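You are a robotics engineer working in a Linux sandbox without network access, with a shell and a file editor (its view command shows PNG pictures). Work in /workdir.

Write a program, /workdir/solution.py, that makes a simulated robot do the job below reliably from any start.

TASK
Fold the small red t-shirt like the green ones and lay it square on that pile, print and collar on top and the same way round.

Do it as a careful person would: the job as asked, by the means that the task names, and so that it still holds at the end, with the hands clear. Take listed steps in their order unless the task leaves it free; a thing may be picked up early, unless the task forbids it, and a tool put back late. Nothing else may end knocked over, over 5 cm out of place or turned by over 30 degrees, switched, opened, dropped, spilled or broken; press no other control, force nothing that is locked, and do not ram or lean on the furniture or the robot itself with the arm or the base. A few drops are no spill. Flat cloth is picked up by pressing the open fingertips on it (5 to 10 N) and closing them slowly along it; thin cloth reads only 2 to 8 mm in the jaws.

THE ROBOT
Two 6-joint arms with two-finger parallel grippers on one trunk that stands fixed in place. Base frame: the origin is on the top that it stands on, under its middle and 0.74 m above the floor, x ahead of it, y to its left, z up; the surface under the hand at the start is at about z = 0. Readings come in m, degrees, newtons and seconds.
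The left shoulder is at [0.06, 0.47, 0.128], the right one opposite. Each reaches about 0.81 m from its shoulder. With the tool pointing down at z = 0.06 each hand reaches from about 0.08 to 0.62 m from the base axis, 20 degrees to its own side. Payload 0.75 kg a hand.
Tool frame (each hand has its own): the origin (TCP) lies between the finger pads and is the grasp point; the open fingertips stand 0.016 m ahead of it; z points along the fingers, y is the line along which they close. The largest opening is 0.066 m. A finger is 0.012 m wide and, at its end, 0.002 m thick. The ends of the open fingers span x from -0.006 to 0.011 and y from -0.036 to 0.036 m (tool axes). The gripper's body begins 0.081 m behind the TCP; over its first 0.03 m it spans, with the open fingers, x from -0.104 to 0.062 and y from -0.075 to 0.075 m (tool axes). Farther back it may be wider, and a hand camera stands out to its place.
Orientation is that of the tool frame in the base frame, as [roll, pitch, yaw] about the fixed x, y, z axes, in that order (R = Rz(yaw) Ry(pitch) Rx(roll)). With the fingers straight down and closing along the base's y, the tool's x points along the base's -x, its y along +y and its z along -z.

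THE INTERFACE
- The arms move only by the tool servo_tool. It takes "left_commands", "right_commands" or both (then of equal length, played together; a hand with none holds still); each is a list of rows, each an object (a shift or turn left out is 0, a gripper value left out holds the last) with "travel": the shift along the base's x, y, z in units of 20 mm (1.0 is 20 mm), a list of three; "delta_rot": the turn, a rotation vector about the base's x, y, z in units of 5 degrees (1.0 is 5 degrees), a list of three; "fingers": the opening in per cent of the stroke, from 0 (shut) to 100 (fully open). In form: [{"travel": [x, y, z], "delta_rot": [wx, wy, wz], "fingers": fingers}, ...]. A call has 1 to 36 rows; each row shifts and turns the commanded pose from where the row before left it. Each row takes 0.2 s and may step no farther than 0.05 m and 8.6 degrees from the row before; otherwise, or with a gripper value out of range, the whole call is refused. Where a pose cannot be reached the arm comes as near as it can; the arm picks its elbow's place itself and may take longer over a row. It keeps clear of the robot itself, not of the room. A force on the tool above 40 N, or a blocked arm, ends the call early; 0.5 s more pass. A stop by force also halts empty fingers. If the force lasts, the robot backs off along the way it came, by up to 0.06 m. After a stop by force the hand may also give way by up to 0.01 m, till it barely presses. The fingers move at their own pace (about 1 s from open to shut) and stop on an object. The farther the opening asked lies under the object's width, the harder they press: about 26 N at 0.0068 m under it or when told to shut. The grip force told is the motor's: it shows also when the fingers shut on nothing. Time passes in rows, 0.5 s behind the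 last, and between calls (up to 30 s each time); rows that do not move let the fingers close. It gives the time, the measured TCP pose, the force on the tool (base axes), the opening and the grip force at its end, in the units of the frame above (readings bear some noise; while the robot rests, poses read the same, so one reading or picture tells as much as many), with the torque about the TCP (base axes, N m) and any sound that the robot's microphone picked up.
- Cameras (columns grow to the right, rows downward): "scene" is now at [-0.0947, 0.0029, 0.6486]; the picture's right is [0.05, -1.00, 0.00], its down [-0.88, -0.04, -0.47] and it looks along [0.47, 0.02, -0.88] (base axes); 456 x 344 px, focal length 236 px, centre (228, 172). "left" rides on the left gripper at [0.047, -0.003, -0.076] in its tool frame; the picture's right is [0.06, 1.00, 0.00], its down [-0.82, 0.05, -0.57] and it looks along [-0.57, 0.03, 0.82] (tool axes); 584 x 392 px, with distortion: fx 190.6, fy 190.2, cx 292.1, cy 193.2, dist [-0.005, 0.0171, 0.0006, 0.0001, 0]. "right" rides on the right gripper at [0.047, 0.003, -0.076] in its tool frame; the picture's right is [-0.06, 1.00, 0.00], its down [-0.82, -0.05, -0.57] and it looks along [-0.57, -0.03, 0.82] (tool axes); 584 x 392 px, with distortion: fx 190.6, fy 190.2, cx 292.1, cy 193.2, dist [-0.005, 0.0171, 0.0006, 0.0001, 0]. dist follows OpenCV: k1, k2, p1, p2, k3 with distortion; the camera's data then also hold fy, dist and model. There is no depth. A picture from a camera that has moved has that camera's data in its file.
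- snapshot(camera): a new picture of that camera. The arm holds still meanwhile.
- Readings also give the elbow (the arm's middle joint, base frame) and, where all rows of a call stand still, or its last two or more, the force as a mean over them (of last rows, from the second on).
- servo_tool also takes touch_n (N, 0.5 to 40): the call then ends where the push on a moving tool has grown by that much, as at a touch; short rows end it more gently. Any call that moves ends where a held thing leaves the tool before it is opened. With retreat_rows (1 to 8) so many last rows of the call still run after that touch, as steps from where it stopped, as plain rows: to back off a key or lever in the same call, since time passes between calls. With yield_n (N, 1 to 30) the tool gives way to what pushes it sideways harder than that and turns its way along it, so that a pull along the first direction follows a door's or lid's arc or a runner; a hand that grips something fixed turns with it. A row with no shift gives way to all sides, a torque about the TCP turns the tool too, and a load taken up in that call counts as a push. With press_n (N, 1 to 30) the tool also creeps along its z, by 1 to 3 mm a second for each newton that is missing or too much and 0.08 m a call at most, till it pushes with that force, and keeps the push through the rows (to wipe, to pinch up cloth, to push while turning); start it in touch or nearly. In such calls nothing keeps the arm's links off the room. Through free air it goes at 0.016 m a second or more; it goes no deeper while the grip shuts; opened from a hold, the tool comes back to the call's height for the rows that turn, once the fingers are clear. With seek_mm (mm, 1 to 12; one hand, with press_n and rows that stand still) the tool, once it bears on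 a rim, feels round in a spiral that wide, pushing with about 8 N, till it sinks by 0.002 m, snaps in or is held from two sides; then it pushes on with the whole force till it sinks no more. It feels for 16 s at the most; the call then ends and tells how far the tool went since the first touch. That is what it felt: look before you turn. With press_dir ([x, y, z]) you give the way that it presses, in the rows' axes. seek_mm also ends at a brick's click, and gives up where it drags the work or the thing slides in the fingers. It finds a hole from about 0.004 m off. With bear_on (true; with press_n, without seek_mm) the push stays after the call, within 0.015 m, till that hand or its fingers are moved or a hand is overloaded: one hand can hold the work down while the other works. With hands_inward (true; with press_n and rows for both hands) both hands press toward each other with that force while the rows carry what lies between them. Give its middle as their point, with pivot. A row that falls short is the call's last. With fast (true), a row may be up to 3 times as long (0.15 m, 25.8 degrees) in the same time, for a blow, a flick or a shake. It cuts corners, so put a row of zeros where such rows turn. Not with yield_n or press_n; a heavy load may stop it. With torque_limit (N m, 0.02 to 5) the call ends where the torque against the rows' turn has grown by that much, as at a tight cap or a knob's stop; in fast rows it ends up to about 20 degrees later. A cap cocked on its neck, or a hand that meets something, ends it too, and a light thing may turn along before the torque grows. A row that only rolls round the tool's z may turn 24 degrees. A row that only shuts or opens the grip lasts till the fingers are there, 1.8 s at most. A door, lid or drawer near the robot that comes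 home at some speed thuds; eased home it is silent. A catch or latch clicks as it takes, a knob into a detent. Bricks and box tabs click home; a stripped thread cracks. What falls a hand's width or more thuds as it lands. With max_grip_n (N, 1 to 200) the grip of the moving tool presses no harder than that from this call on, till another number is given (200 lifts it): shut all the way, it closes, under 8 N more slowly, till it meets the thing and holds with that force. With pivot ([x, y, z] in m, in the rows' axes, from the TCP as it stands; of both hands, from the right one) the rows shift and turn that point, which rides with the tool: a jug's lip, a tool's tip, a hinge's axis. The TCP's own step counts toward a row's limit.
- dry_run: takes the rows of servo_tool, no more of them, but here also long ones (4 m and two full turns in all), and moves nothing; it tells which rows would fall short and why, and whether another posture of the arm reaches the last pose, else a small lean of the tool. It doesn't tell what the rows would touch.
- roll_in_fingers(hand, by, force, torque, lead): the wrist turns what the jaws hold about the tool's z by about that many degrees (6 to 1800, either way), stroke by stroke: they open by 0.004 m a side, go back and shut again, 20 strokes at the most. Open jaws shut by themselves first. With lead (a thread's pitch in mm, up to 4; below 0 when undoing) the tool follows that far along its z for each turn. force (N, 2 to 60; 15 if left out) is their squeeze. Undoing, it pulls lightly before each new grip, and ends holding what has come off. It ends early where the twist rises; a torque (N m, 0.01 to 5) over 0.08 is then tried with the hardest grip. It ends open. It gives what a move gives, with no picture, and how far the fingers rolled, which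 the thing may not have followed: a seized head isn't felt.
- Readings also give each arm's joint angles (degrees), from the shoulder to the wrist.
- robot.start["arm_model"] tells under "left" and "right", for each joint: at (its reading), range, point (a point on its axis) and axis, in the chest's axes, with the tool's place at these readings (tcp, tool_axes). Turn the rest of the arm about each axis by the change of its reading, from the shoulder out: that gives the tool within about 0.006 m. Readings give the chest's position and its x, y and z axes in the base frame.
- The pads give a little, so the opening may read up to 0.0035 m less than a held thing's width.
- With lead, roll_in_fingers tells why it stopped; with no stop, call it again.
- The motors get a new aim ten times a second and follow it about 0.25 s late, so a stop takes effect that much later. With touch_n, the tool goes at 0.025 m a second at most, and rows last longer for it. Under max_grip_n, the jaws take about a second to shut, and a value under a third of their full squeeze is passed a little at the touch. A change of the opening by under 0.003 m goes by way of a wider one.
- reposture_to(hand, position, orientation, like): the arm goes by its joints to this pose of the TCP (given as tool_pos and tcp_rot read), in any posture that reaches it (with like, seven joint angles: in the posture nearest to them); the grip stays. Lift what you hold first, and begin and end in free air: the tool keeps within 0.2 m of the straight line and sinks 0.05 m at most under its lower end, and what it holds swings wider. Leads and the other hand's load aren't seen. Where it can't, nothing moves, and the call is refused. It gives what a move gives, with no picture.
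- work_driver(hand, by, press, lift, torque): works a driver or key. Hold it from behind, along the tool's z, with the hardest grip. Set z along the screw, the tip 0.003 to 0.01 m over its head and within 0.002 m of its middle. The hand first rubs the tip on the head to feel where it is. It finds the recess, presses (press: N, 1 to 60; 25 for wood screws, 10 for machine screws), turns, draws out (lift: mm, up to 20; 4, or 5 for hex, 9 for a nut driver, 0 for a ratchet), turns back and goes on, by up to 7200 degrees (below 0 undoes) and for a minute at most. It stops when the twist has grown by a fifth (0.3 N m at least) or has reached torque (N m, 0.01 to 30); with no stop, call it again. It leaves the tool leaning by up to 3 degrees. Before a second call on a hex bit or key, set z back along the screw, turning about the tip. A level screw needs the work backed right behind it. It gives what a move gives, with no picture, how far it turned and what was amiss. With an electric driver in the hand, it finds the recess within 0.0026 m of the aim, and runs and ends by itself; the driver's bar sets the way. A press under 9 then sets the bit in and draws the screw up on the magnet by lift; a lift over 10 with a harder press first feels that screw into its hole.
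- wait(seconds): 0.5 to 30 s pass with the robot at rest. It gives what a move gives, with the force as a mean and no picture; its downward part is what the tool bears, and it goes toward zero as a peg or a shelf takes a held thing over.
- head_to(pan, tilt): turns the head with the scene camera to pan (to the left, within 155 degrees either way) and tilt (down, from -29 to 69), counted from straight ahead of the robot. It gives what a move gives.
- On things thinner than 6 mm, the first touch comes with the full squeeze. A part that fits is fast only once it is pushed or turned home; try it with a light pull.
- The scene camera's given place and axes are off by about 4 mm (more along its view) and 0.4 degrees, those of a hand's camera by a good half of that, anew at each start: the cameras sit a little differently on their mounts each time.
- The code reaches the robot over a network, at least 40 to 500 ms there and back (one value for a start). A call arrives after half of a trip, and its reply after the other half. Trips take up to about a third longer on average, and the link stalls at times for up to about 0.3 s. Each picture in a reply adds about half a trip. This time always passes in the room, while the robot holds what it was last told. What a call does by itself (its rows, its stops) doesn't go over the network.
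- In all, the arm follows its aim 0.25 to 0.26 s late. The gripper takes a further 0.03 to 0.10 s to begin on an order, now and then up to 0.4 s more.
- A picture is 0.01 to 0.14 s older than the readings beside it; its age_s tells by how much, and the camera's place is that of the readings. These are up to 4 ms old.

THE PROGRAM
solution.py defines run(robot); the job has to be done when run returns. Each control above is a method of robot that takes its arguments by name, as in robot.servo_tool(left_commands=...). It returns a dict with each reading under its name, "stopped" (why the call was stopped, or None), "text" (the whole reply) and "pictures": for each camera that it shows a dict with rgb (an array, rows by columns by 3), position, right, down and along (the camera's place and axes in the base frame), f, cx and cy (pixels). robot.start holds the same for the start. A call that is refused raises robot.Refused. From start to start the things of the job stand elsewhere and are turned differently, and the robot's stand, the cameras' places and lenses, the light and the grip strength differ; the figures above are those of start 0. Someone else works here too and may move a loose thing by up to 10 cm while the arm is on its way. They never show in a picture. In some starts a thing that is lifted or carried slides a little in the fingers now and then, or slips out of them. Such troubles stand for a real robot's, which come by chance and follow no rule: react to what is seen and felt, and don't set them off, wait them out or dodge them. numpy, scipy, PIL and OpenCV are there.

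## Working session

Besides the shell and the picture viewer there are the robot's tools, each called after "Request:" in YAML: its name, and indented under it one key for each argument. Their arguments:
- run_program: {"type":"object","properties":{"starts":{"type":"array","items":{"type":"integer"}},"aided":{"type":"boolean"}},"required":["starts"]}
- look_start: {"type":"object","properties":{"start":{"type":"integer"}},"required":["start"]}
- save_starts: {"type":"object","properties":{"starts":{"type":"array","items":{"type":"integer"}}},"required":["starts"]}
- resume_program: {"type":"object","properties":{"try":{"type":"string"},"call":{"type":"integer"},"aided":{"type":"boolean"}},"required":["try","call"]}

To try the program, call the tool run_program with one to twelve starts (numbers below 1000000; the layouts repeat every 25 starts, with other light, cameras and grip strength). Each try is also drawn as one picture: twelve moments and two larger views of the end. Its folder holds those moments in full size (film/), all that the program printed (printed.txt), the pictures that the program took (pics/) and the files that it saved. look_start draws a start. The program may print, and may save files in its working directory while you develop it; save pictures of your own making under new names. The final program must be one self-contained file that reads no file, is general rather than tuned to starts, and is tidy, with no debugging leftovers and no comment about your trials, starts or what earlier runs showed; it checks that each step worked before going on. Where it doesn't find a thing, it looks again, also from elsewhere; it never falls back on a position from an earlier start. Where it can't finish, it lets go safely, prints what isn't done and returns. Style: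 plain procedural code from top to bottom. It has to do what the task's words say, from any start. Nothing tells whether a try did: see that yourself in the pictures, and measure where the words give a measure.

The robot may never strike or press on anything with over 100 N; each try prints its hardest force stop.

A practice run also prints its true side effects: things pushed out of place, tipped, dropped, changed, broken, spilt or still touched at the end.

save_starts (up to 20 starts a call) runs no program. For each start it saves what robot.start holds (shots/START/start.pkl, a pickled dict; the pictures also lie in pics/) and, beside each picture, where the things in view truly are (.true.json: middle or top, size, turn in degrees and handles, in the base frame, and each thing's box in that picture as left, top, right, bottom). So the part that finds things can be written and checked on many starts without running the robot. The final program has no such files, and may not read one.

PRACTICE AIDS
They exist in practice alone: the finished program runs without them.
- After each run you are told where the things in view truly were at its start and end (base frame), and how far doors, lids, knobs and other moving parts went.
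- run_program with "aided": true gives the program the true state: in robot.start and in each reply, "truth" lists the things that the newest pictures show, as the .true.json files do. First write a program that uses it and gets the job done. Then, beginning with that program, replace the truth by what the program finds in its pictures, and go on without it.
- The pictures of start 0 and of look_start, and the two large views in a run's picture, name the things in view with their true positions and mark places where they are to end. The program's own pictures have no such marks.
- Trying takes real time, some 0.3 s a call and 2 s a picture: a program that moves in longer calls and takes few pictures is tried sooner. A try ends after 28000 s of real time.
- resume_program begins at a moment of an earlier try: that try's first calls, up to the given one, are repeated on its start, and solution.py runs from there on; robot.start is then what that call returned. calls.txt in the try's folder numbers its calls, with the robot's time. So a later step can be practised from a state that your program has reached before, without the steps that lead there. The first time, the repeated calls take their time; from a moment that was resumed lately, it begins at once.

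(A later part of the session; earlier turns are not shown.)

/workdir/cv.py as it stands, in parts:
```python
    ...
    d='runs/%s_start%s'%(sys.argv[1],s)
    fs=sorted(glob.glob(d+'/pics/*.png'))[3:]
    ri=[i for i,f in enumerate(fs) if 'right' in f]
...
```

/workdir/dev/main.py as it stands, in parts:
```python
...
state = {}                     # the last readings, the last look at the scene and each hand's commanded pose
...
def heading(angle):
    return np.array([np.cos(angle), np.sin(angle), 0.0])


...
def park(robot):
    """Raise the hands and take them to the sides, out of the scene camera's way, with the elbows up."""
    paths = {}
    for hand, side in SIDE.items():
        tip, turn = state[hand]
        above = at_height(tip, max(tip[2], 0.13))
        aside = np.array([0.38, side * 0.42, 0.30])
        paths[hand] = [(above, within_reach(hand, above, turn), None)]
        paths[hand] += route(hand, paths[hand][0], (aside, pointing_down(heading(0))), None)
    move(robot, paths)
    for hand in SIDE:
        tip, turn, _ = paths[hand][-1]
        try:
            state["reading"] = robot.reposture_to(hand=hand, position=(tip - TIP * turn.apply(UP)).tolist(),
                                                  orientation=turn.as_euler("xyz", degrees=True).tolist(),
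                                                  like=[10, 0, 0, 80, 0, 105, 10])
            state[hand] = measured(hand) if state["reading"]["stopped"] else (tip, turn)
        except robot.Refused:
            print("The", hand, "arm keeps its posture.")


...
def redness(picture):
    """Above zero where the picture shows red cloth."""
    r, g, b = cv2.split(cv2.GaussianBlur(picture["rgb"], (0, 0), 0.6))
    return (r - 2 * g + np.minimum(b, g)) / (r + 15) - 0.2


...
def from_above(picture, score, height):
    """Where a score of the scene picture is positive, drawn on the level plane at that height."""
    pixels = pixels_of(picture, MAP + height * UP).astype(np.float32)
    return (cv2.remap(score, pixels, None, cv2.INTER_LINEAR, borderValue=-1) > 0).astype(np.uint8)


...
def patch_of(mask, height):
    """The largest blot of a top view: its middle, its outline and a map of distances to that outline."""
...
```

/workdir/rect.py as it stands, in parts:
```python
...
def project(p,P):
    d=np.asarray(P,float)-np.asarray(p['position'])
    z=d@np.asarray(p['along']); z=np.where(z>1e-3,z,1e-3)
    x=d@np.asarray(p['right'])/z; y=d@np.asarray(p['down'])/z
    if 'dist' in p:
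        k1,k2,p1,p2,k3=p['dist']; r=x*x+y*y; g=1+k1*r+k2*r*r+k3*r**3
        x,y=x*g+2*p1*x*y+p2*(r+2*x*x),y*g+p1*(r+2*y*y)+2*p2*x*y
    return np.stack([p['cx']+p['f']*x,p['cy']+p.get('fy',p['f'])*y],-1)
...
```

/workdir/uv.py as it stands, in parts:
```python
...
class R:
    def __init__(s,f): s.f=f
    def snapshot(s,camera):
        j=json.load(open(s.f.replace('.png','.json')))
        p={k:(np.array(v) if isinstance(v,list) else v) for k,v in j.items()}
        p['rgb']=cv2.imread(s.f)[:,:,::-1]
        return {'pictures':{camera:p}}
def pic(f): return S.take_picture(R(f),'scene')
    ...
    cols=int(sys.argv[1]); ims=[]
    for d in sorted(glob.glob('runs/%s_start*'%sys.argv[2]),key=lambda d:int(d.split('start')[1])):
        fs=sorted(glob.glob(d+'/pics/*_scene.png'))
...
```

Request:
run_program:
  starts: [313,314,315,316,317,318,319,320,321,322,323,324]
  aided: true

```text
start 313: the program ran to its end; ended at 217 s after 146 calls; force stops 0; side effects: none; picture: runs/039_start313/film.png
truly, at the start (base frame, m): small red t-shirt middle [0.419, -0.028, 0.002], its own corners (two of the hem, then the upper outer ends) [[0.178, -0.18, 0.002], [0.198, 0.152, 0.002], [0.549, 0.216, 0.003], [0.518, -0.287, 0.003]], the middle of its top edge [0.622, -0.041, 0.002], 100% lying open; folded green t-shirt middle [0.347, 0.397, 0.031], turned -76.0 degrees; folded green t-shirt middle [0.357, 0.41, 0.01], turned -79.0 degrees
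truly, at the end (base frame, m): small red t-shirt middle [0.337, 0.409, 0.051], its own corners (two of the hem, then the upper outer ends) [[0.416, 0.498, 0.05], [0.478, 0.325, 0.039], [0.381, 0.423, 0.047], [0.341, 0.373, 0.053]], the middle of its top edge [0.432, 0.465, 0.049], 31% lying open; folded green t-shirt middle [0.344, 0.398, 0.031], turned -76.0 degrees; folded green t-shirt middle [0.356, 0.41, 0.01], turned -79.0 degrees; blue work shorts middle [0.325, -0.528, 0.027], its own corners (two of the hem, then the upper outer ends) [[0.363, -0.485, 0.002], [0.236, -0.49, 0.001], [0.296, -0.487, 0.013], [0.325, -0.439, 0.001]], the middle of its top edge [0.184, -0.504, 0.034], 24% lying open; brown sample box right back ear middle [0.351, 0.679, 0.002], turned to 0.0 degrees (shut 90.0, open 0.0); brown sample box right lid wing middle [0.448, 0.69, 0.002], turned to 0.0 degrees (shut 90.0, open 0.0); brown sample box right side middle [0.253, 0.679, 0.002], turned to 0.0 degrees (shut 90.0, open 0.0)
truly, parts that move: brown sample box right back ear turns from 90 (shut) to 0 (open) degrees: 0 at the start, 0 to 0 on the way, 0 at the end; brown sample box right lid wing turns from 90 (shut) to 0 (open) degrees: 0 at the start, 0 to 0 on the way, 0 at the end; brown sample box right side turns from 90 (shut) to 0 (open) degrees: 0 at the start, 0 to 0 on the way, 0 at the end; brown sample box right front ear turns from 90 (shut) to 0 (open) degrees: -0 at the start, -0 to -0 on the way, -0 at the end; brown sample box lid turns from 90 (shut) to 0 (open) degrees: 0 at the start, 0 to 0 on the way, 0 at the end; brown sample box back wall turns from 90 (shut) to 0 (open) degrees: -0 at the start, -0 to -0 on the way, -0 at the end; brown sample box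 lid flap turns from 90 (shut) to 0 (open) degrees: 0 at the start, 0 to 0 on the way, 0 at the end; brown sample box front wall turns from 90 (shut) to 0 (open) degrees: -0 at the start, -0 to -0 on the way, -0 at the end
The shirt lies folded on the pile, but its print does not show at the fold.

start 314: the program ran to its end; ended at 217 s after 158 calls; force stops 0; side effects: none; picture: runs/039_start314/film.png
truly, at the start (base frame, m): small red t-shirt middle [0.451, 0.051, 0.002], its own corners (two of the hem, then the upper outer ends) [[0.229, -0.128, 0.002], [0.211, 0.205, 0.002], [0.551, 0.31, 0.003], [0.58, -0.194, 0.003]], the middle of its top edge [0.654, 0.063, 0.002], 100% lying open; folded green t-shirt middle [0.328, 0.51, 0.031], turned -94.0 degrees; folded green t-shirt middle [0.338, 0.509, 0.01], turned -96.0 degrees; blue work shorts middle [0.325, -0.428, 0.027], its own corners (two of the hem, then the upper outer ends) [[0.363, -0.385, 0.002], [0.236, -0.39, 0.001], [0.295, -0.388, 0.013], [0.325, -0.339, 0.001]], the middle of its top edge [0.184, -0.404, 0.034], 24% lying open
truly, at the end (base frame, m): small red t-shirt middle [0.323, 0.512, 0.052], its own corners (two of the hem, then the upper outer ends) [[0.39, 0.534, 0.049], [0.388, 0.446, 0.049], [0.37, 0.538, 0.054], [0.374, 0.477, 0.047]], the middle of its top edge [0.442, 0.512, 0.043], 31% lying open; blue work shorts middle [0.325, -0.428, 0.027], its own corners (two of the hem, then the upper outer ends) [[0.363, -0.385, 0.002], [0.236, -0.39, 0.001], [0.295, -0.388, 0.013], [0.325, -0.339, 0.001]], the middle of its top edge [0.184, -0.404, 0.034], 24% lying open; folded green t-shirt middle [0.327, 0.511, 0.031], turned -93.0 degrees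; folded green t-shirt middle [0.338, 0.509, 0.01], turned -96.0 degrees
truly, parts that move: brown sample box right lid wing turns from 90 (shut) to 0 (open) degrees: 0 at the start, 0 to 0 on the way, 0 at the end; brown sample box right back ear turns from 90 (shut) to 0 (open) degrees: 0 at the start, 0 to 0 on the way, 0 at the end; brown sample box right side turns from 90 (shut) to 0 (open) degrees: 0 at the start, 0 to 0 on the way, 0 at the end; brown sample box right front ear turns from 90 (shut) to 0 (open) degrees: -0 at the start, -0 to -0 on the way, -0 at the end; brown sample box back wall turns from 90 (shut) to 0 (open) degrees: -0 at the start, -0 to -0 on the way, -0 at the end; brown sample box lid turns from 90 (shut) to 0 (open) degrees: 0 at the start, 0 to 0 on the way, 0 at the end; brown sample box front wall turns from 90 (shut) to 0 (open) degrees: -0 at the start, -0 to -0 on the way, -0 at the end; brown sample box lid flap turns from 90 (shut) to 0 (open) degrees: 0 at the start, 0 to 0 on the way, 0 at the end
The shirt lies folded on the pile.

start 315: the program ran to its end; ended at 204 s after 158 calls; force stops 0; side effects: none; picture: runs/039_start315/film.png
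truly, at the start (base frame, m): small red t-shirt middle [0.446, -0.004, 0.002], its own corners (two of the hem, then the upper outer ends) [[0.237, -0.198, 0.002], [0.196, 0.132, 0.002], [0.529, 0.26, 0.003], [0.591, -0.24, 0.003]], the middle of its top edge [0.647, 0.021, 0.002], 100% lying open; folded green t-shirt middle [0.383, 0.399, 0.031], turned -73.0 degrees; folded green t-shirt middle [0.393, 0.411, 0.01], turned -76.0 degrees
truly, at the end (base frame, m): small red t-shirt middle [0.376, 0.41, 0.053], its own corners (two of the hem, then the upper outer ends) [[0.437, 0.51, 0.052], [0.462, 0.414, 0.051], [0.394, 0.389, 0.05], [0.411, 0.411, 0.063]], the middle of its top edge [0.483, 0.445, 0.043], 30% lying open; folded green t-shirt middle [0.381, 0.4, 0.031], turned -73.0 degrees; folded green t-shirt middle [0.393, 0.411, 0.01], turned -76.0 degrees; blue work shorts middle [0.325, -0.528, 0.027], its own corners (two of the hem, then the upper outer ends) [[0.363, -0.485, 0.002], [0.236, -0.49, 0.001], [0.295, -0.488, 0.013], [0.325, -0.439, 0.001]], the middle of its top edge [0.184, -0.504, 0.034], 24% lying open; brown sample box right back ear middle [0.352, 0.679, 0.002], turned to 0.0 degrees (shut 90.0, open 0.0); brown sample box right lid wing middle [0.449, 0.689, 0.002], turned to 0.0 degrees (shut 90.0, open 0.0); brown sample box right side middle [0.253, 0.679, 0.002], turned to 0.0 degrees (shut 90.0, open 0.0)
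truly, parts that move: brown sample box right back ear turns from 90 (shut) to 0 (open) degrees: 0 at the start, 0 to 0 on the way, 0 at the end; brown sample box right lid wing turns from 90 (shut) to 0 (open) degrees: 0 at the start, 0 to 0 on the way, 0 at the end; brown sample box right side turns from 90 (shut) to 0 (open) degrees: 0 at the start, 0 to 0 on the way, 0 at the end; brown sample box lid turns from 90 (shut) to 0 (open) degrees: 0 at the start, 0 to 0 on the way, 0 at the end; brown sample box right front ear turns from 90 (shut) to 0 (open) degrees: -0 at the start, -0 to -0 on the way, -0 at the end; brown sample box back wall turns from 90 (shut) to 0 (open) degrees: -0 at the start, -0 to -0 on the way, -0 at the end; brown sample box lid flap turns from 90 (shut) to 0 (open) degrees: 0 at the start, 0 to 0 on the way, 0 at the end; brown sample box front wall turns from 90 (shut) to 0 (open) degrees: -0 at the start, -0 to -0 on the way, -0 at the end
The shirt lies folded on the pile.

start 316: the program ran to its end; ended at 228 s after 137 calls; force stops 0; side effects: none; picture: runs/039_start316/film.png
truly, at the start (base frame, m): small red t-shirt middle [0.393, 0.026, 0.002], its own corners (two of the hem, then the upper outer ends) [[0.234, -0.211, 0.002], [0.118, 0.101, 0.002], [0.412, 0.303, 0.003], [0.588, -0.17, 0.003]], the middle of its top edge [0.583, 0.097, 0.002], 100% lying open; folded green t-shirt middle [0.402, 0.471, 0.031], turned -100.0 degrees; folded green t-shirt middle [0.411, 0.468, 0.01], turned -103.0 degrees; blue work shorts middle [0.325, -0.478, 0.027], its own corners (two of the hem, then the upper outer ends) [[0.363, -0.435, 0.002], [0.236, -0.44, 0.001], [0.296, -0.437, 0.013],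 [0.325, -0.389, 0.001]], the middle of its top edge [0.184, -0.454, 0.034], 24% lying open
truly, at the end (base frame, m): small red t-shirt middle [0.386, 0.475, 0.053], its own corners (two of the hem, then the upper outer ends) [[0.484, 0.501, 0.052], [0.453, 0.409, 0.049], [0.428, 0.492, 0.05], [0.4, 0.439, 0.047]], the middle of its top edge [0.497, 0.455, 0.043], 29% lying open; folded green t-shirt middle [0.401, 0.472, 0.031], turned -100.0 degrees; blue work shorts middle [0.325, -0.478, 0.027], its own corners (two of the hem, then the upper outer ends) [[0.363, -0.435, 0.002], [0.236, -0.44, 0.001], [0.296, -0.437, 0.013], [0.325, -0.389, 0.001]], the middle of its top edge [0.184, -0.454, 0.034], 24% lying open; folded green t-shirt middle [0.411, 0.468, 0.01], turned -103.0 degrees; brown sample box right back ear middle [0.351, 0.729, 0.002], turned to 0.0 degrees (shut 90.0, open 0.0); brown sample box right lid wing middle [0.448, 0.74, 0.002], turned to 0.0 degrees (shut 90.0, open 0.0)
truly, parts that move: brown sample box right back ear turns from 90 (shut) to 0 (open) degrees: 0 at the start, 0 to 0 on the way, 0 at the end; brown sample box right lid wing turns from 90 (shut) to 0 (open) degrees: 0 at the start, 0 to 0 on the way, 0 at the end; brown sample box right side turns from 90 (shut) to 0 (open) degrees: 0 at the start, 0 to 0 on the way, 0 at the end; brown sample box right front ear turns from 90 (shut) to 0 (open) degrees: -0 at the start, -0 to -0 on the way, -0 at the end; brown sample box lid turns from 90 (shut) to 0 (open) degrees: 0 at the start, 0 to 0 on the way, 0 at the end; brown sample box back wall turns from 90 (shut) to 0 (open) degrees: -0 at the start, -0 to -0 on the way, -0 at the end; brown sample box lid flap turns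 from 90 (shut) to 0 (open) degrees: 0 at the start, 0 to 0 on the way, 0 at the end; brown sample box front wall turns from 90 (shut) to 0 (open) degrees: -0 at the start, -0 to -0 on the way, -0 at the end
The shirt lies folded on the pile.

start 317: the program ran to its end; ended at 258 s after 161 calls; force stops 0; side effects: none; picture: runs/039_start317/film.png
truly, at the start (base frame, m): small red t-shirt middle [0.449, -0.099, 0.002], its own corners (two of the hem, then the upper outer ends) [[0.239, -0.292, 0.002], [0.199, 0.038, 0.002], [0.533, 0.165, 0.003], [0.593, -0.336, 0.003]], the middle of its top edge [0.65, -0.075, 0.002], 100% lying open; folded green t-shirt middle [0.422, 0.372, 0.031], turned -114.0 degrees; folded green t-shirt middle [0.431, 0.376, 0.01], turned -116.0 degrees
truly, at the end (base frame, m): small red t-shirt middle [0.416, 0.374, 0.053], its own corners (two of the hem, then the upper outer ends) [[0.522, 0.403, 0.054], [0.489, 0.298, 0.049], [0.422, 0.393, 0.046], [0.428, 0.332, 0.053]], the middle of its top edge [0.523, 0.317, 0.04], 31% lying open; folded green t-shirt middle [0.42, 0.375, 0.031], turned -113.0 degrees; folded green t-shirt middle [0.431, 0.377, 0.01], turned -116.0 degrees; blue work shorts middle [0.325, -0.578, 0.027], its own corners (two of the hem, then the upper outer ends) [[0.363, -0.535, 0.002], [0.236, -0.54, 0.001], [0.296, -0.537, 0.013], [0.325, -0.489, 0.001]], the middle of its top edge [0.184, -0.554, 0.034], 24% lying open; brown sample box right back ear middle [0.351, 0.629, 0.002], turned to 0.0 degrees (shut 90.0, open 0.0); brown sample box right lid wing middle [0.448, 0.64, 0.002], turned to 0.0 degrees (shut 90.0, open 0.0); brown sample box right side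 middle [0.253, 0.629, 0.002], turned to 0.0 degrees (shut 90.0, open 0.0); brown sample box right front ear middle [0.153, 0.629, 0.002], turned to -0.0 degrees (shut 90.0, open 0.0)
truly, parts that move: brown sample box right back ear turns from 90 (shut) to 0 (open) degrees: 0 at the start, 0 to 0 on the way, 0 at the end; brown sample box right lid wing turns from 90 (shut) to 0 (open) degrees: 0 at the start, 0 to 0 on the way, 0 at the end; brown sample box right side turns from 90 (shut) to 0 (open) degrees: 0 at the start, 0 to 0 on the way, 0 at the end; brown sample box right front ear turns from 90 (shut) to 0 (open) degrees: -0 at the start, -0 to -0 on the way, -0 at the end; brown sample box lid turns from 90 (shut) to 0 (open) degrees: 0 at the start, 0 to 0 on the way, 0 at the end; brown sample box lid flap turns from 90 (shut) to 0 (open) degrees: 0 at the start, 0 to 0 on the way, 0 at the end; brown sample box back wall turns from 90 (shut) to 0 (open) degrees: -0 at the start, -0 to -0 on the way, -0 at the end; brown sample box front wall turns from 90 (shut) to 0 (open) degrees: -0 at the start, -0 to -0 on the way, -0 at the end
The shirt lies folded on the pile.

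start 318: the program ran to its end; ended at 175 s after 134 calls; force stops 0; side effects: none; picture: runs/039_start318/film.png
truly, at the start (base frame, m): small red t-shirt middle [0.44, -0.051, 0.002], its own corners (two of the hem, then the upper outer ends) [[0.253, -0.267, 0.002], [0.176, 0.058, 0.002], [0.494, 0.221, 0.003], [0.609, -0.271, 0.003]], the middle of its top edge [0.637, -0.005, 0.002], 100% lying open; folded green t-shirt middle [0.348, 0.438, 0.031], turned -93.0 degrees; folded green t-shirt middle [0.358, 0.438, 0.01], turned -96.0 degrees; blue work shorts middle [0.325, -0.528, 0.027], its own corners (two of the hem, then the upper outer ends) [[0.363, -0.485, 0.002], [0.236, -0.49, 0.001], [0.296, -0.487, 0.013], [0.325, -0.439, 0.001]], the middle of its top edge [0.184, -0.504, 0.034], 24% lying open
truly, at the end (base frame, m): small red t-shirt middle [0.336, 0.443, 0.053], its own corners (two of the hem, then the upper outer ends) [[0.424, 0.453, 0.05], [0.436, 0.378, 0.052], [0.357, 0.453, 0.058], [0.308, 0.432, 0.047]], the middle of its top edge [0.453, 0.453, 0.043], 29% lying open; folded green t-shirt middle [0.346, 0.441, 0.031], turned -94.0 degrees; folded green t-shirt middle [0.358, 0.438, 0.01], turned -96.0 degrees; blue work shorts middle [0.325, -0.528, 0.027], its own corners (two of the hem, then the upper outer ends) [[0.363, -0.485, 0.002], [0.236, -0.49, 0.001], [0.296, -0.487, 0.013], [0.325, -0.439, 0.001]], the middle of its top edge [0.184, -0.504, 0.034], 24% lying open; brown sample box right back ear middle [0.351, 0.679, 0.002], turned to 0.0 degrees (shut 90.0, open 0.0); brown sample box right lid wing middle [0.448, 0.69, 0.002], turned to 0.0 degrees (shut 90.0, open 0.0); brown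 sample box right side middle [0.253, 0.679, 0.002], turned to 0.0 degrees (shut 90.0, open 0.0)
truly, parts that move: brown sample box right back ear turns from 90 (shut) to 0 (open) degrees: 0 at the start, 0 to 0 on the way, 0 at the end; brown sample box right lid wing turns from 90 (shut) to 0 (open) degrees: 0 at the start, 0 to 0 on the way, 0 at the end; brown sample box right side turns from 90 (shut) to 0 (open) degrees: 0 at the start, 0 to 0 on the way, 0 at the end; brown sample box right front ear turns from 90 (shut) to 0 (open) degrees: -0 at the start, -0 to -0 on the way, -0 at the end; brown sample box lid turns from 90 (shut) to 0 (open) degrees: 0 at the start, 0 to 0 on the way, 0 at the end; brown sample box back wall turns from 90 (shut) to 0 (open) degrees: -0 at the start, -0 to -0 on the way, -0 at the end; brown sample box lid flap turns from 90 (shut) to 0 (open) degrees: 0 at the start, 0 to 0 on the way, 0 at the end; brown sample box front wall turns from 90 (shut) to 0 (open) degrees: -0 at the start, -0 to -0 on the way, -0 at the end
The shirt lies folded on the pile.

start 319: the program ran to its end; ended at 208 s after 140 calls; force stops 0; side effects: none; picture: runs/039_start319/film.png
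truly, at the start (base frame, m): small red t-shirt middle [0.384, -0.05, 0.002], its own corners (two of the hem, then the upper outer ends) [[0.206, -0.274, 0.002], [0.116, 0.047, 0.002], [0.426, 0.224, 0.003], [0.563, -0.262, 0.003]], the middle of its top edge [0.579, 0.005, 0.002], 100% lying open; folded green t-shirt middle [0.384, 0.424, 0.031], turned -102.0 degrees; folded green t-shirt middle [0.393, 0.423, 0.01], turned -105.0 degrees; blue work shorts middle [0.325, -0.528, 0.027], its own corners (two of the hem, then the upper outer ends) [[0.363, -0.485, 0.002], [0.236, -0.49, 0.001], [0.295, -0.488, 0.013], [0.325, -0.439, 0.001]], the middle of its top edge [0.184, -0.504, 0.034], 24% lying open
truly, at the end (base frame, m): small red t-shirt middle [0.367, 0.439, 0.052], its own corners (two of the hem, then the upper outer ends) [[0.504, 0.505, 0.011], [0.444, 0.37, 0.052], [0.425, 0.461, 0.048], [0.314, 0.383, 0.051]], the middle of its top edge [0.474, 0.47, 0.058], 30% lying open; folded green t-shirt middle [0.384, 0.424, 0.031], turned -102.0 degrees; folded green t-shirt middle [0.393, 0.423, 0.01], turned -105.0 degrees; blue work shorts middle [0.325, -0.528, 0.027], its own corners (two of the hem, then the upper outer ends) [[0.363, -0.485, 0.002], [0.236, -0.49, 0.001], [0.295, -0.488, 0.013], [0.325, -0.439, 0.001]], the middle of its top edge [0.184, -0.504, 0.034], 24% lying open; brown sample box right back ear middle [0.352, 0.679, 0.002], turned to 0.0 degrees (shut 90.0, open 0.0); brown sample box right lid wing middle [0.449, 0.689, 0.002], turned to 0.0 degrees (shut 90.0, open 0.0); brown sample box right side middle [0.253, 0.679, 0.002], turned to 0.0 degrees (shut 90.0, open 0.0)
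truly, parts that move: brown sample box right back ear turns from 90 (shut) to 0 (open) degrees: 0 at the start, 0 to 0 on the way, 0 at the end; brown sample box right lid wing turns from 90 (shut) to 0 (open) degrees: 0 at the start, 0 to 0 on the way, 0 at the end; brown sample box right side turns from 90 (shut) to 0 (open) degrees: 0 at the start, 0 to 0 on the way, 0 at the end; brown sample box right front ear turns from 90 (shut) to 0 (open) degrees: -0 at the start, -0 to -0 on the way, -0 at the end; brown sample box lid turns from 90 (shut) to 0 (open) degrees: 0 at the start, 0 to 0 on the way, 0 at the end; brown sample box back wall turns from 90 (shut) to 0 (open) degrees: -0 at the start, -0 to -0 on the way, -0 at the end; brown sample box lid flap turns from 90 (shut) to 0 (open) degrees: 0 at the start, 0 to 0 on the way, 0 at the end; brown sample box front wall turns from 90 (shut) to 0 (open) degrees: -0 at the start, -0 to -0 on the way, -0 at the end
The shirt lies folded on the pile.

start 320: the program ran to its end; ended at 185 s after 141 calls; force stops 0; side effects: none; picture: runs/039_start320/film.png
truly, at the start (base frame, m): small red t-shirt middle [0.448, 0.004, 0.002], its own corners (two of the hem, then the upper outer ends) [[0.247, -0.198, 0.002], [0.192, 0.13, 0.002], [0.52, 0.272, 0.003], [0.598, -0.225, 0.004]], the middle of its top edge [0.648, 0.037, 0.002], 100% lying open; folded green t-shirt middle [0.318, 0.443, 0.031], turned -81.0 degrees; folded green t-shirt middle [0.329, 0.454, 0.01], turned -83.0 degrees
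truly, at the end (base frame, m): small red t-shirt middle [0.308, 0.448, 0.053], its own corners (two of the hem, then the upper outer ends) [[0.394, 0.539, 0.054], [0.401, 0.428, 0.053], [0.347, 0.453, 0.046], [0.294, 0.408, 0.046]], the middle of its top edge [0.416, 0.479, 0.047], 29% lying open; folded green t-shirt middle [0.318, 0.443, 0.031], turned -81.0 degrees; folded green t-shirt middle [0.329, 0.454, 0.01], turned -83.0 degrees; blue work shorts middle [0.325, -0.528, 0.027], its own corners (two of the hem, then the upper outer ends) [[0.363, -0.485, 0.002], [0.236, -0.49, 0.001], [0.296, -0.487, 0.013], [0.325, -0.439, 0.001]], the middle of its top edge [0.184, -0.504, 0.034], 24% lying open; brown sample box right back ear middle [0.351, 0.679, 0.002], turned to 0.0 degrees (shut 90.0, open 0.0); brown sample box right lid wing middle [0.448, 0.69, 0.002], turned to 0.0 degrees (shut 90.0, open 0.0); brown sample box right side middle [0.253, 0.679, 0.002], turned to 0.0 degrees (shut 90.0, open 0.0)
truly, parts that move: brown sample box right back ear turns from 90 (shut) to 0 (open) degrees: 0 at the start, 0 to 0 on the way, 0 at the end; brown sample box right lid wing turns from 90 (shut) to 0 (open) degrees: 0 at the start, 0 to 0 on the way, 0 at the end; brown sample box right side turns from 90 (shut) to 0 (open) degrees: 0 at the start, 0 to 0 on the way, 0 at the end; brown sample box right front ear turns from 90 (shut) to 0 (open) degrees: -0 at the start, -0 to -0 on the way, -0 at the end; brown sample box lid turns from 90 (shut) to 0 (open) degrees: 0 at the start, 0 to 0 on the way, 0 at the end; brown sample box back wall turns from 90 (shut) to 0 (open) degrees: -0 at the start, -0 to -0 on the way, -0 at the end; brown sample box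 lid flap turns from 90 (shut) to 0 (open) degrees: 0 at the start, 0 to 0 on the way, 0 at the end; brown sample box front wall turns from 90 (shut) to 0 (open) degrees: -0 at the start, -0 to -0 on the way, -0 at the end
The shirt lies folded on the pile.

start 321: the program ran to its end; ended at 238 s after 137 calls; force stops 0; side effects: none; picture: runs/039_start321/film.png
truly, at the start (base frame, m): small red t-shirt middle [0.388, 0.063, 0.002], its own corners (two of the hem, then the upper outer ends) [[0.147, -0.09, 0.002], [0.167, 0.243, 0.002], [0.518, 0.308, 0.003], [0.488, -0.196, 0.003]], the middle of its top edge [0.591, 0.051, 0.002], 100% lying open; folded green t-shirt middle [0.32, 0.481, 0.031], turned -73.0 degrees; folded green t-shirt middle [0.33, 0.492, 0.01], turned -75.0 degrees
truly, at the end (base frame, m): small red t-shirt middle [0.303, 0.482, 0.053], its own corners (two of the hem, then the upper outer ends) [[0.405, 0.576, 0.056], [0.408, 0.467, 0.048], [0.335, 0.482, 0.046], [0.271, 0.433, 0.046]], the middle of its top edge [0.392, 0.543, 0.048], 29% lying open; blue work shorts middle [0.325, -0.428, 0.027], its own corners (two of the hem, then the upper outer ends) [[0.363, -0.385, 0.002], [0.236, -0.39, 0.001], [0.295, -0.388, 0.013], [0.325, -0.339, 0.001]], the middle of its top edge [0.184, -0.404, 0.034], 24% lying open; folded green t-shirt middle [0.32, 0.481, 0.031], turned -73.0 degrees; folded green t-shirt middle [0.33, 0.492, 0.01], turned -75.0 degrees
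truly, parts that move: brown sample box right lid wing turns from 90 (shut) to 0 (open) degrees: 0 at the start, 0 to 0 on the way, 0 at the end; brown sample box right back ear turns from 90 (shut) to 0 (open) degrees: 0 at the start, 0 to 0 on the way, 0 at the end; brown sample box right side turns from 90 (shut) to 0 (open) degrees: 0 at the start, 0 to 0 on the way, 0 at the end; brown sample box right front ear turns from 90 (shut) to 0 (open) degrees: -0 at the start, -0 to -0 on the way, -0 at the end; brown sample box back wall turns from 90 (shut) to 0 (open) degrees: -0 at the start, -0 to -0 on the way, -0 at the end; brown sample box front wall turns from 90 (shut) to 0 (open) degrees: -0 at the start, -0 to -0 on the way, -0 at the end; brown sample box wall top turns from 90 (shut) to 0 (open) degrees: -0 at the start, -0 to -0 on the way, -0 at the end; brown sample box inner wall turns from 90 (shut) to 0 (open) degrees: -0 at the start, -0 to -0 on the way, -0 at the end
The shirt lies folded on the pile, but its print does not show at the fold.

start 322: the program ran to its end; ended at 271 s after 141 calls; force stops 0; side effects: none; picture: runs/039_start322/film.png
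truly, at the start (base frame, m): small red t-shirt middle [0.416, 0.184, 0.002], its own corners (two of the hem, then the upper outer ends) [[0.205, -0.008, 0.002], [0.167, 0.323, 0.002], [0.502, 0.447, 0.003], [0.558, -0.054, 0.003]], the middle of its top edge [0.618, 0.206, 0.002], 100% lying open; blue work shorts middle [0.325, -0.328, 0.027], its own corners (two of the hem, then the upper outer ends) [[0.363, -0.285, 0.002], [0.236, -0.29, 0.001], [0.295, -0.288, 0.013], [0.325, -0.239, 0.001]], the middle of its top edge [0.184, -0.304, 0.034], 24% lying open; folded green t-shirt middle [0.297, 0.624, 0.031], turned -70.0 degrees
truly, at the end (base frame, m): small red t-shirt middle [0.286, 0.632, 0.052], its own corners (two of the hem, then the upper outer ends) [[0.352, 0.716, 0.052], [0.39, 0.614, 0.054], [0.311, 0.623, 0.047], [0.27, 0.589, 0.047]], the middle of its top edge [0.389, 0.691, 0.043], 30% lying open; blue work shorts middle [0.325, -0.328, 0.027], its own corners (two of the hem, then the upper outer ends) [[0.363, -0.285, 0.002], [0.236, -0.29, 0.001], [0.295, -0.288, 0.013], [0.325, -0.239, 0.001]], the middle of its top edge [0.184, -0.304, 0.034], 24% lying open; folded green t-shirt middle [0.294, 0.625, 0.031], turned -71.0 degrees; folded green t-shirt middle [0.305, 0.633, 0.01], turned -73.0 degrees
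truly, parts that move: brown sample box right lid wing turns from 90 (shut) to 0 (open) degrees: 0 at the start, 0 to 0 on the way, 0 at the end; brown sample box right back ear turns from 90 (shut) to 0 (open) degrees: 0 at the start, 0 to 0 on the way, 0 at the end; brown sample box right side turns from 90 (shut) to 0 (open) degrees: 0 at the start, 0 to 0 on the way, 0 at the end; brown sample box right front ear turns from 90 (shut) to 0 (open) degrees: -0 at the start, -0 to -0 on the way, -0 at the end; brown sample box lid turns from 90 (shut) to 0 (open) degrees: 0 at the start, 0 to 0 on the way, 0 at the end; brown sample box back wall turns from 90 (shut) to 0 (open) degrees: -0 at the start, -0 to -0 on the way, -0 at the end; brown sample box lid flap turns from 90 (shut) to 0 (open) degrees: 0 at the start, 0 to 0 on the way, 0 at the end; brown sample box front wall turns from 90 (shut) to 0 (open) degrees: -0 at the start, -0 to -0 on the way, -0 at the end
The shirt lies folded on the pile.

start 323: the program ran to its end; ended at 189 s after 139 calls; force stops 0; side effects: none; picture: runs/039_start323/film.png
truly, at the start (base frame, m): small red t-shirt middle [0.407, -0.014, 0.002], its own corners (two of the hem, then the upper outer ends) [[0.174, -0.179, 0.002], [0.177, 0.154, 0.002], [0.524, 0.238, 0.003], [0.52, -0.267, 0.003]], the middle of its top edge [0.61, -0.015, 0.002], 100% lying open; folded green t-shirt middle [0.373, 0.42, 0.031], turned -74.0 degrees; folded green t-shirt middle [0.383, 0.432, 0.01], turned -77.0 degrees
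truly, at the end (base frame, m): small red t-shirt middle [0.367, 0.43, 0.052], its own corners (two of the hem, then the upper outer ends) [[0.434, 0.513, 0.051], [0.471, 0.403, 0.052], [0.402, 0.448, 0.047], [0.387, 0.424, 0.052]], the middle of its top edge [0.48, 0.467, 0.041], 31% lying open; folded green t-shirt middle [0.373, 0.42, 0.031], turned -74.0 degrees; folded green t-shirt middle [0.383, 0.432, 0.01], turned -77.0 degrees; blue work shorts middle [0.325, -0.528, 0.027], its own corners (two of the hem, then the upper outer ends) [[0.363, -0.485, 0.002], [0.236, -0.49, 0.001], [0.296, -0.487, 0.013], [0.325, -0.439, 0.001]], the middle of its top edge [0.184, -0.504, 0.034], 24% lying open; brown sample box right back ear middle [0.351, 0.679, 0.002], turned to 0.0 degrees (shut 90.0, open 0.0); brown sample box right lid wing middle [0.448, 0.69, 0.002], turned to 0.0 degrees (shut 90.0, open 0.0); brown sample box right side middle [0.253, 0.679, 0.002], turned to 0.0 degrees (shut 90.0, open 0.0)
truly, parts that move: brown sample box right back ear turns from 90 (shut) to 0 (open) degrees: 0 at the start, 0 to 0 on the way, 0 at the end; brown sample box right lid wing turns from 90 (shut) to 0 (open) degrees: 0 at the start, 0 to 0 on the way, 0 at the end; brown sample box right side turns from 90 (shut) to 0 (open) degrees: 0 at the start, 0 to 0 on the way, 0 at the end; brown sample box lid turns from 90 (shut) to 0 (open) degrees: 0 at the start, 0 to 0 on the way, 0 at the end; brown sample box right front ear turns from 90 (shut) to 0 (open) degrees: -0 at the start, -0 to -0 on the way, -0 at the end; brown sample box back wall turns from 90 (shut) to 0 (open) degrees: -0 at the start, -0 to -0 on the way, -0 at the end; brown sample box lid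 flap turns from 90 (shut) to 0 (open) degrees: 0 at the start, 0 to 0 on the way, 0 at the end; brown sample box front wall turns from 90 (shut) to 0 (open) degrees: -0 at the start, -0 to -0 on the way, -0 at the end
The shirt lies folded on the pile.

start 324: the program ran to its end; ended at 213 s after 138 calls; force stops 0; side effects: none; picture: runs/039_start324/film.png
truly, at the start (base frame, m): small red t-shirt middle [0.388, 0.092, 0.002], its own corners (two of the hem, then the upper outer ends) [[0.139, -0.048, 0.002], [0.177, 0.283, 0.002], [0.531, 0.329, 0.003], [0.471, -0.171, 0.002]], the middle of its top edge [0.59, 0.069, 0.002], 100% lying open; folded green t-shirt middle [0.344, 0.505, 0.031], turned -107.0 degrees; folded green t-shirt middle [0.353, 0.506, 0.01], turned -110.0 degrees; blue work shorts middle [0.325, -0.428, 0.027], its own corners (two of the hem, then the upper outer ends) [[0.363, -0.385, 0.002], [0.236, -0.39, 0.001], [0.296, -0.387, 0.013], [0.325, -0.339, 0.001]], the middle of its top edge [0.184, -0.404, 0.034], 24% lying open
truly, at the end (base frame, m): small red t-shirt middle [0.333, 0.516, 0.052], its own corners (two of the hem, then the upper outer ends) [[0.452, 0.583, 0.053], [0.415, 0.442, 0.056], [0.375, 0.53, 0.048], [0.287, 0.501, 0.051]], the middle of its top edge [0.449, 0.508, 0.044], 30% lying open; blue work shorts middle [0.325, -0.428, 0.027], its own corners (two of the hem, then the upper outer ends) [[0.363, -0.385, 0.002], [0.236, -0.39, 0.001], [0.296, -0.387, 0.013], [0.325, -0.339, 0.001]], the middle of its top edge [0.184, -0.404, 0.034], 24% lying open; folded green t-shirt middle [0.343, 0.506, 0.031], turned -107.0 degrees; folded green t-shirt middle [0.353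, 0.506, 0.01], turned -110.0 degrees
truly, parts that move: brown sample box right back ear turns from 90 (shut) to 0 (open) degrees: 0 at the start, 0 to 0 on the way, 0 at the end; brown sample box right lid wing turns from 90 (shut) to 0 (open) degrees: 0 at the start, 0 to 0 on the way, 0 at the end; brown sample box right side turns from 90 (shut) to 0 (open) degrees: 0 at the start, 0 to 0 on the way, 0 at the end; brown sample box right front ear turns from 90 (shut) to 0 (open) degrees: -0 at the start, -0 to -0 on the way, -0 at the end; brown sample box back wall turns from 90 (shut) to 0 (open) degrees: -0 at the start, -0 to -0 on the way, -0 at the end; brown sample box lid turns from 90 (shut) to 0 (open) degrees: 0 at the start, 0 to 0 on the way, 0 at the end; brown sample box front wall turns from 90 (shut) to 0 (open) degrees: -0 at the start, -0 to -0 on the way, -0 at the end; brown sample box lid flap turns from 90 (shut) to 0 (open) degrees: 0 at the start, 0 to 0 on the way, 0 at the end
The shirt lies folded on the pile.
```

```bash
cd /workdir; cp dev/main.py dev/main_039.py; for d in runs/039_start*; do echo $d $(grep "SHORT\|HELD" $d/log.txt | sed 's/SHORT //' | tr '\n' ';') $(grep PINCH $d/log.txt | sed 's/PINCH//; s/of.*//' | tr -d '\n'); done; python3 iv.py 4 039 | tail -0
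```

```text
runs/039_start313 right -4.7 128 0.37;left 9.0 128 0.37;right 0.8 65 0.19;left 17.9 65 0.19; [2.7, 2.5] [2.5, 1.8] [6.5, 6.0] [7.7]
runs/039_start314 left 0.8 138 0.37;right 15.0 138 0.37;left 9.7 110 0.35;right 15.5 110 0.35; [2.7, 2.0] [2.4, 2.0] [2.0, 1.4] [5.4, 3.4] [6.8]
runs/039_start315 right -4.1 107 0.37;left 16.2 107 0.37;right 6.3 86 0.33;left 16.1 86 0.33; [2.5, 2.5] [2.2, 3.1] [0.0, 2.5] [2.2, 2.8] [7.7]
runs/039_start316 left 12.3 119 0.37;right 16.1 119 0.37;left 13.5 72 0.26;right 6.2 72 0.26; [3.7, 2.5] [4.3, 3.7] [2.5, 3.0] [7.5]
runs/039_start317 right 10.0 118 0.37;left 10.0 118 0.37;right 9.1 70 0.33;left 7.4 70 0.33;HELD False [1.9, 0.0]; [2.4, 4.3] [2.6, 2.6] [1.9, 5.3] [3.6, 2.9] [7.2]
runs/039_start318 left 0.2 139 0.37;right 15.9 139 0.37;left 15.7 108 0.34;right 26.1 108 0.34; [2.5, 2.2] [5.3, 3.2] [2.0, 2.0] [7.3]
runs/039_start319 left 9.2 109 0.37;right 8.4 109 0.37;left -4.2 64 0.26;right 3.8 64 0.26; [2.6, 2.2] [3.6, 2.2] [1.9, 3.2] [8.2]
runs/039_start320 left 11.8 107 0.32;right 10.7 107 0.32;left 0.4 77 0.26;right 7.8 77 0.26; [2.5, 2.0] [6.0, 3.0] [1.8, 3.0] [7.3]
runs/039_start321 left 17.1 119 0.37;right 11.3 119 0.37;left 11.7 72 0.25;right 18.2 72 0.25; [2.2, 3.1] [3.2, 2.0] [1.8, 2.6] [8.2]
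runs/039_start322 left 2.8 122 0.37;right 10.7 122 0.37;left 13.8 77 0.35;right 14.1 77 0.35; [4.8, 2.6] [4.4, 2.7] [1.9, 2.4] [4.8]
runs/039_start323 right 4.7 151 0.37;left 14.2 151 0.37;right 7.4 94 0.34;left 6.6 94 0.34; [2.4, 1.8] [2.4, 2.4] [4.8, 2.7] [7.8]
runs/039_start324 left -3.6 106 0.37;right 16.5 106 0.37;left 9.1 60 0.26;right 9.6 60 0.26; [4.8, 3.3] [5.4, 2.4] [1.9, 2.4] [7.6]
```

View /workdir/pics/m.png

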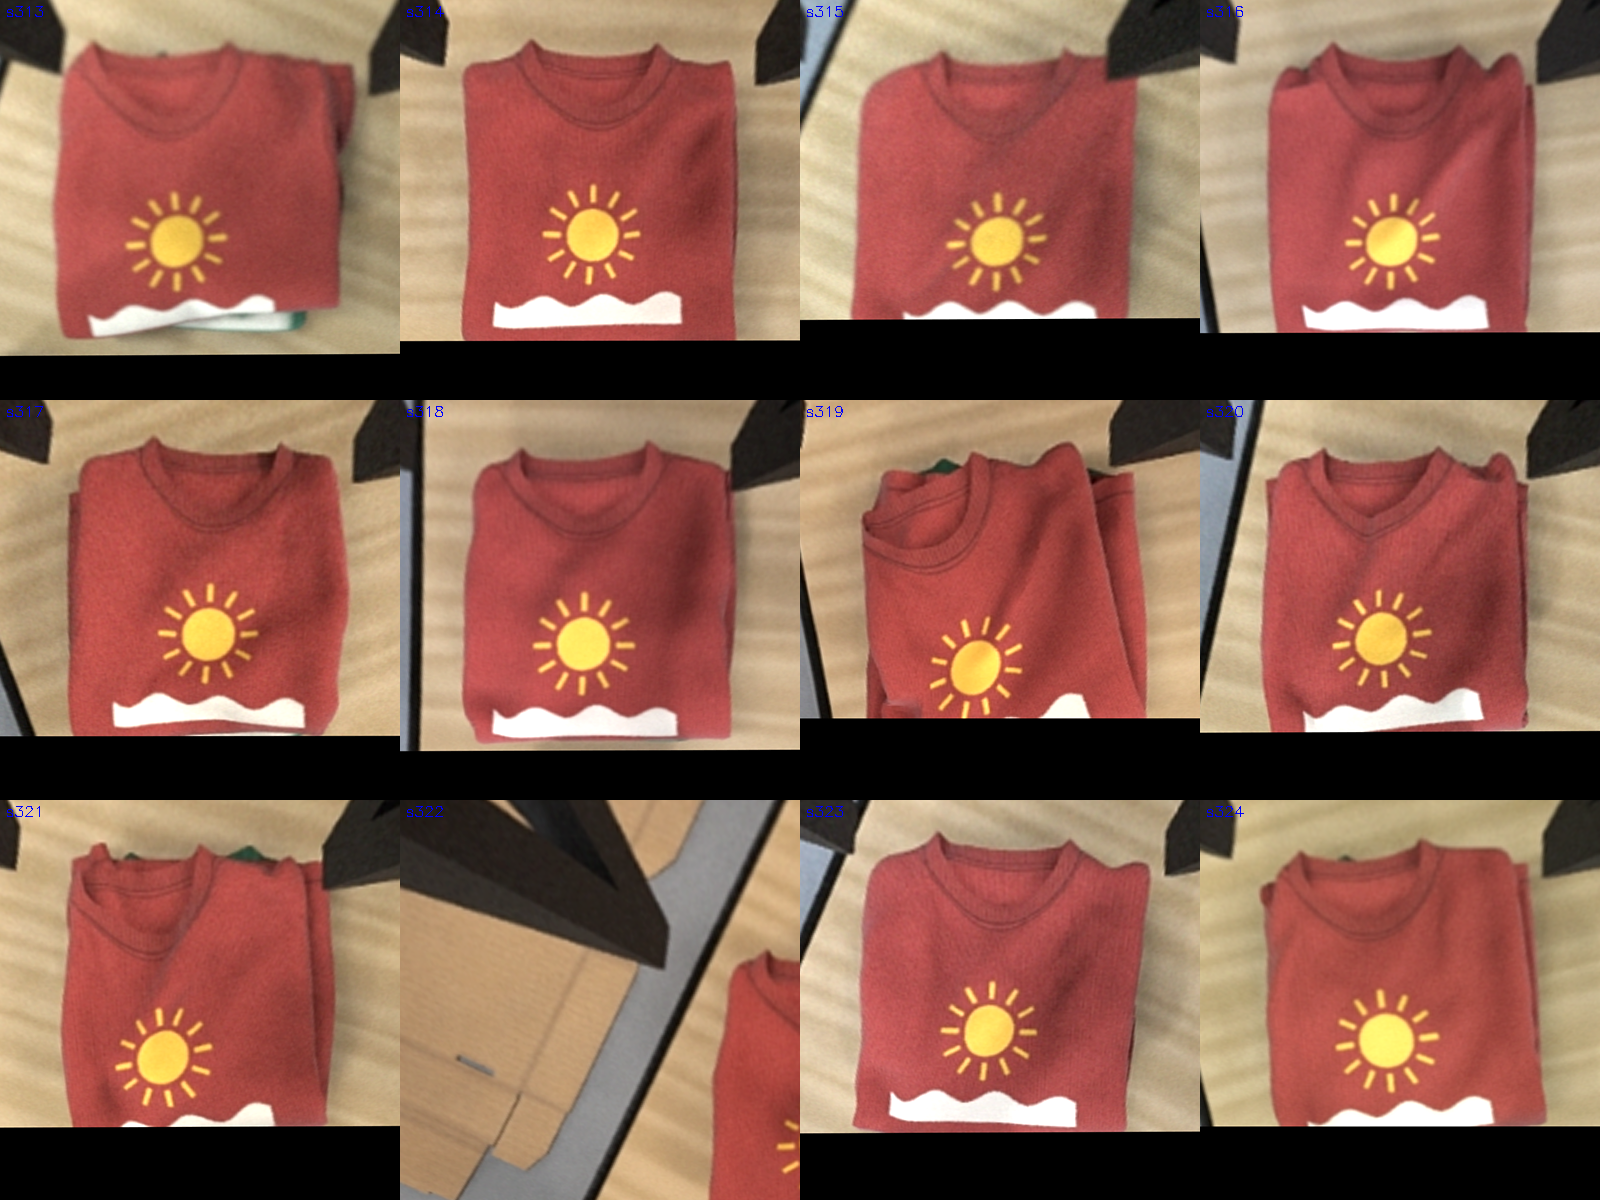

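```bash
cd /workdir && cat > seq.py <<'EOF'
from uv import *
def pictures(d):
    """(call, camera, file, is_search) of every snapshot"""
    calls=[l.split()[-1] for l in open(d+'/calls.txt') if l[0].isdigit()]
    fs=sorted(glob.glob(d+'/pics/*.png'))[3:]; out=[]; k=0; parked=False
    for i,c in enumerate(calls):
        if c=='snapshot':
            out.append((i+1,fs[k].split('_')[-1][:-4],fs[k],parked)); k+=1
        elif c!='head_to': parked=c=='reposture_to'
    return out
def patch(f,h):
    p=pic(f); S.state['scene']=p
    return S.patch_of(S.from_above(p,S.redness(p),h),h)
def folds(d):
    """for each two-hand pinch: search picture before, pictures during, search picture after"""
    P=pictures(d); out=[]; cur=[]; last=None
    for p in P:
        if p[3]:
            if any(q[1]=='right' for q in cur): out.append((last,cur,p))
            cur=[]; last=p
        else: cur.append(p)
    return out
def runs(*rs):
    return [d for r in rs for d in sorted(glob.glob('runs/%s_start*'%r),key=lambda d:int(d.split('start')[1]))]
def view(p,mid,along,z,u0,u1,v,res=0.001):
    across=np.cross(S.UP,along); V,U=np.meshgrid(v-res*np.arange(int(round(2*v/res))),u1-res*np.arange(int(round((u1-u0)/res))))
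    P=mid+U[...,None]*along+V[...,None]*across; P[...,2]=z
    uv=rect.project(p,P).astype(np.float32); im=cv2.remap(p['rgb'],uv[...,0],uv[...,1],cv2.INTER_CUBIC).clip(0,255)
    return (255*(im/im.max())**0.75).astype(np.uint8)[:,:,::-1].copy()
EOF
cat > uw.py <<'EOF'
from seq import *
ims=[]
for d in runs(sys.argv[1]):
    s=d.split('start')[1]
    if sys.argv[2:] and s not in sys.argv[2:]: continue
    b,dur,a=folds(d)[-1]
    im=np.vstack([view(pic(b[2]),np.zeros(3),S.heading(0),0.005,0.11,0.62,0.135,0.00104),view(pic(a[2]),np.zeros(3),S.heading(0),0.015,0.36,0.65,0.135,0.00104)])
    cv2.putText(im,s,(4,16),0,0.6,(255,255,255),2); ims.append(im)
while len(ims)>6 and len(ims)%6: ims.append(0*ims[0])
cv2.imwrite('pics/m.png',np.vstack([np.hstack(ims[i:i+6]) for i in range(0,len(ims),6)]))
EOF
python3 uw.py 039
```

```text
(no output)
```

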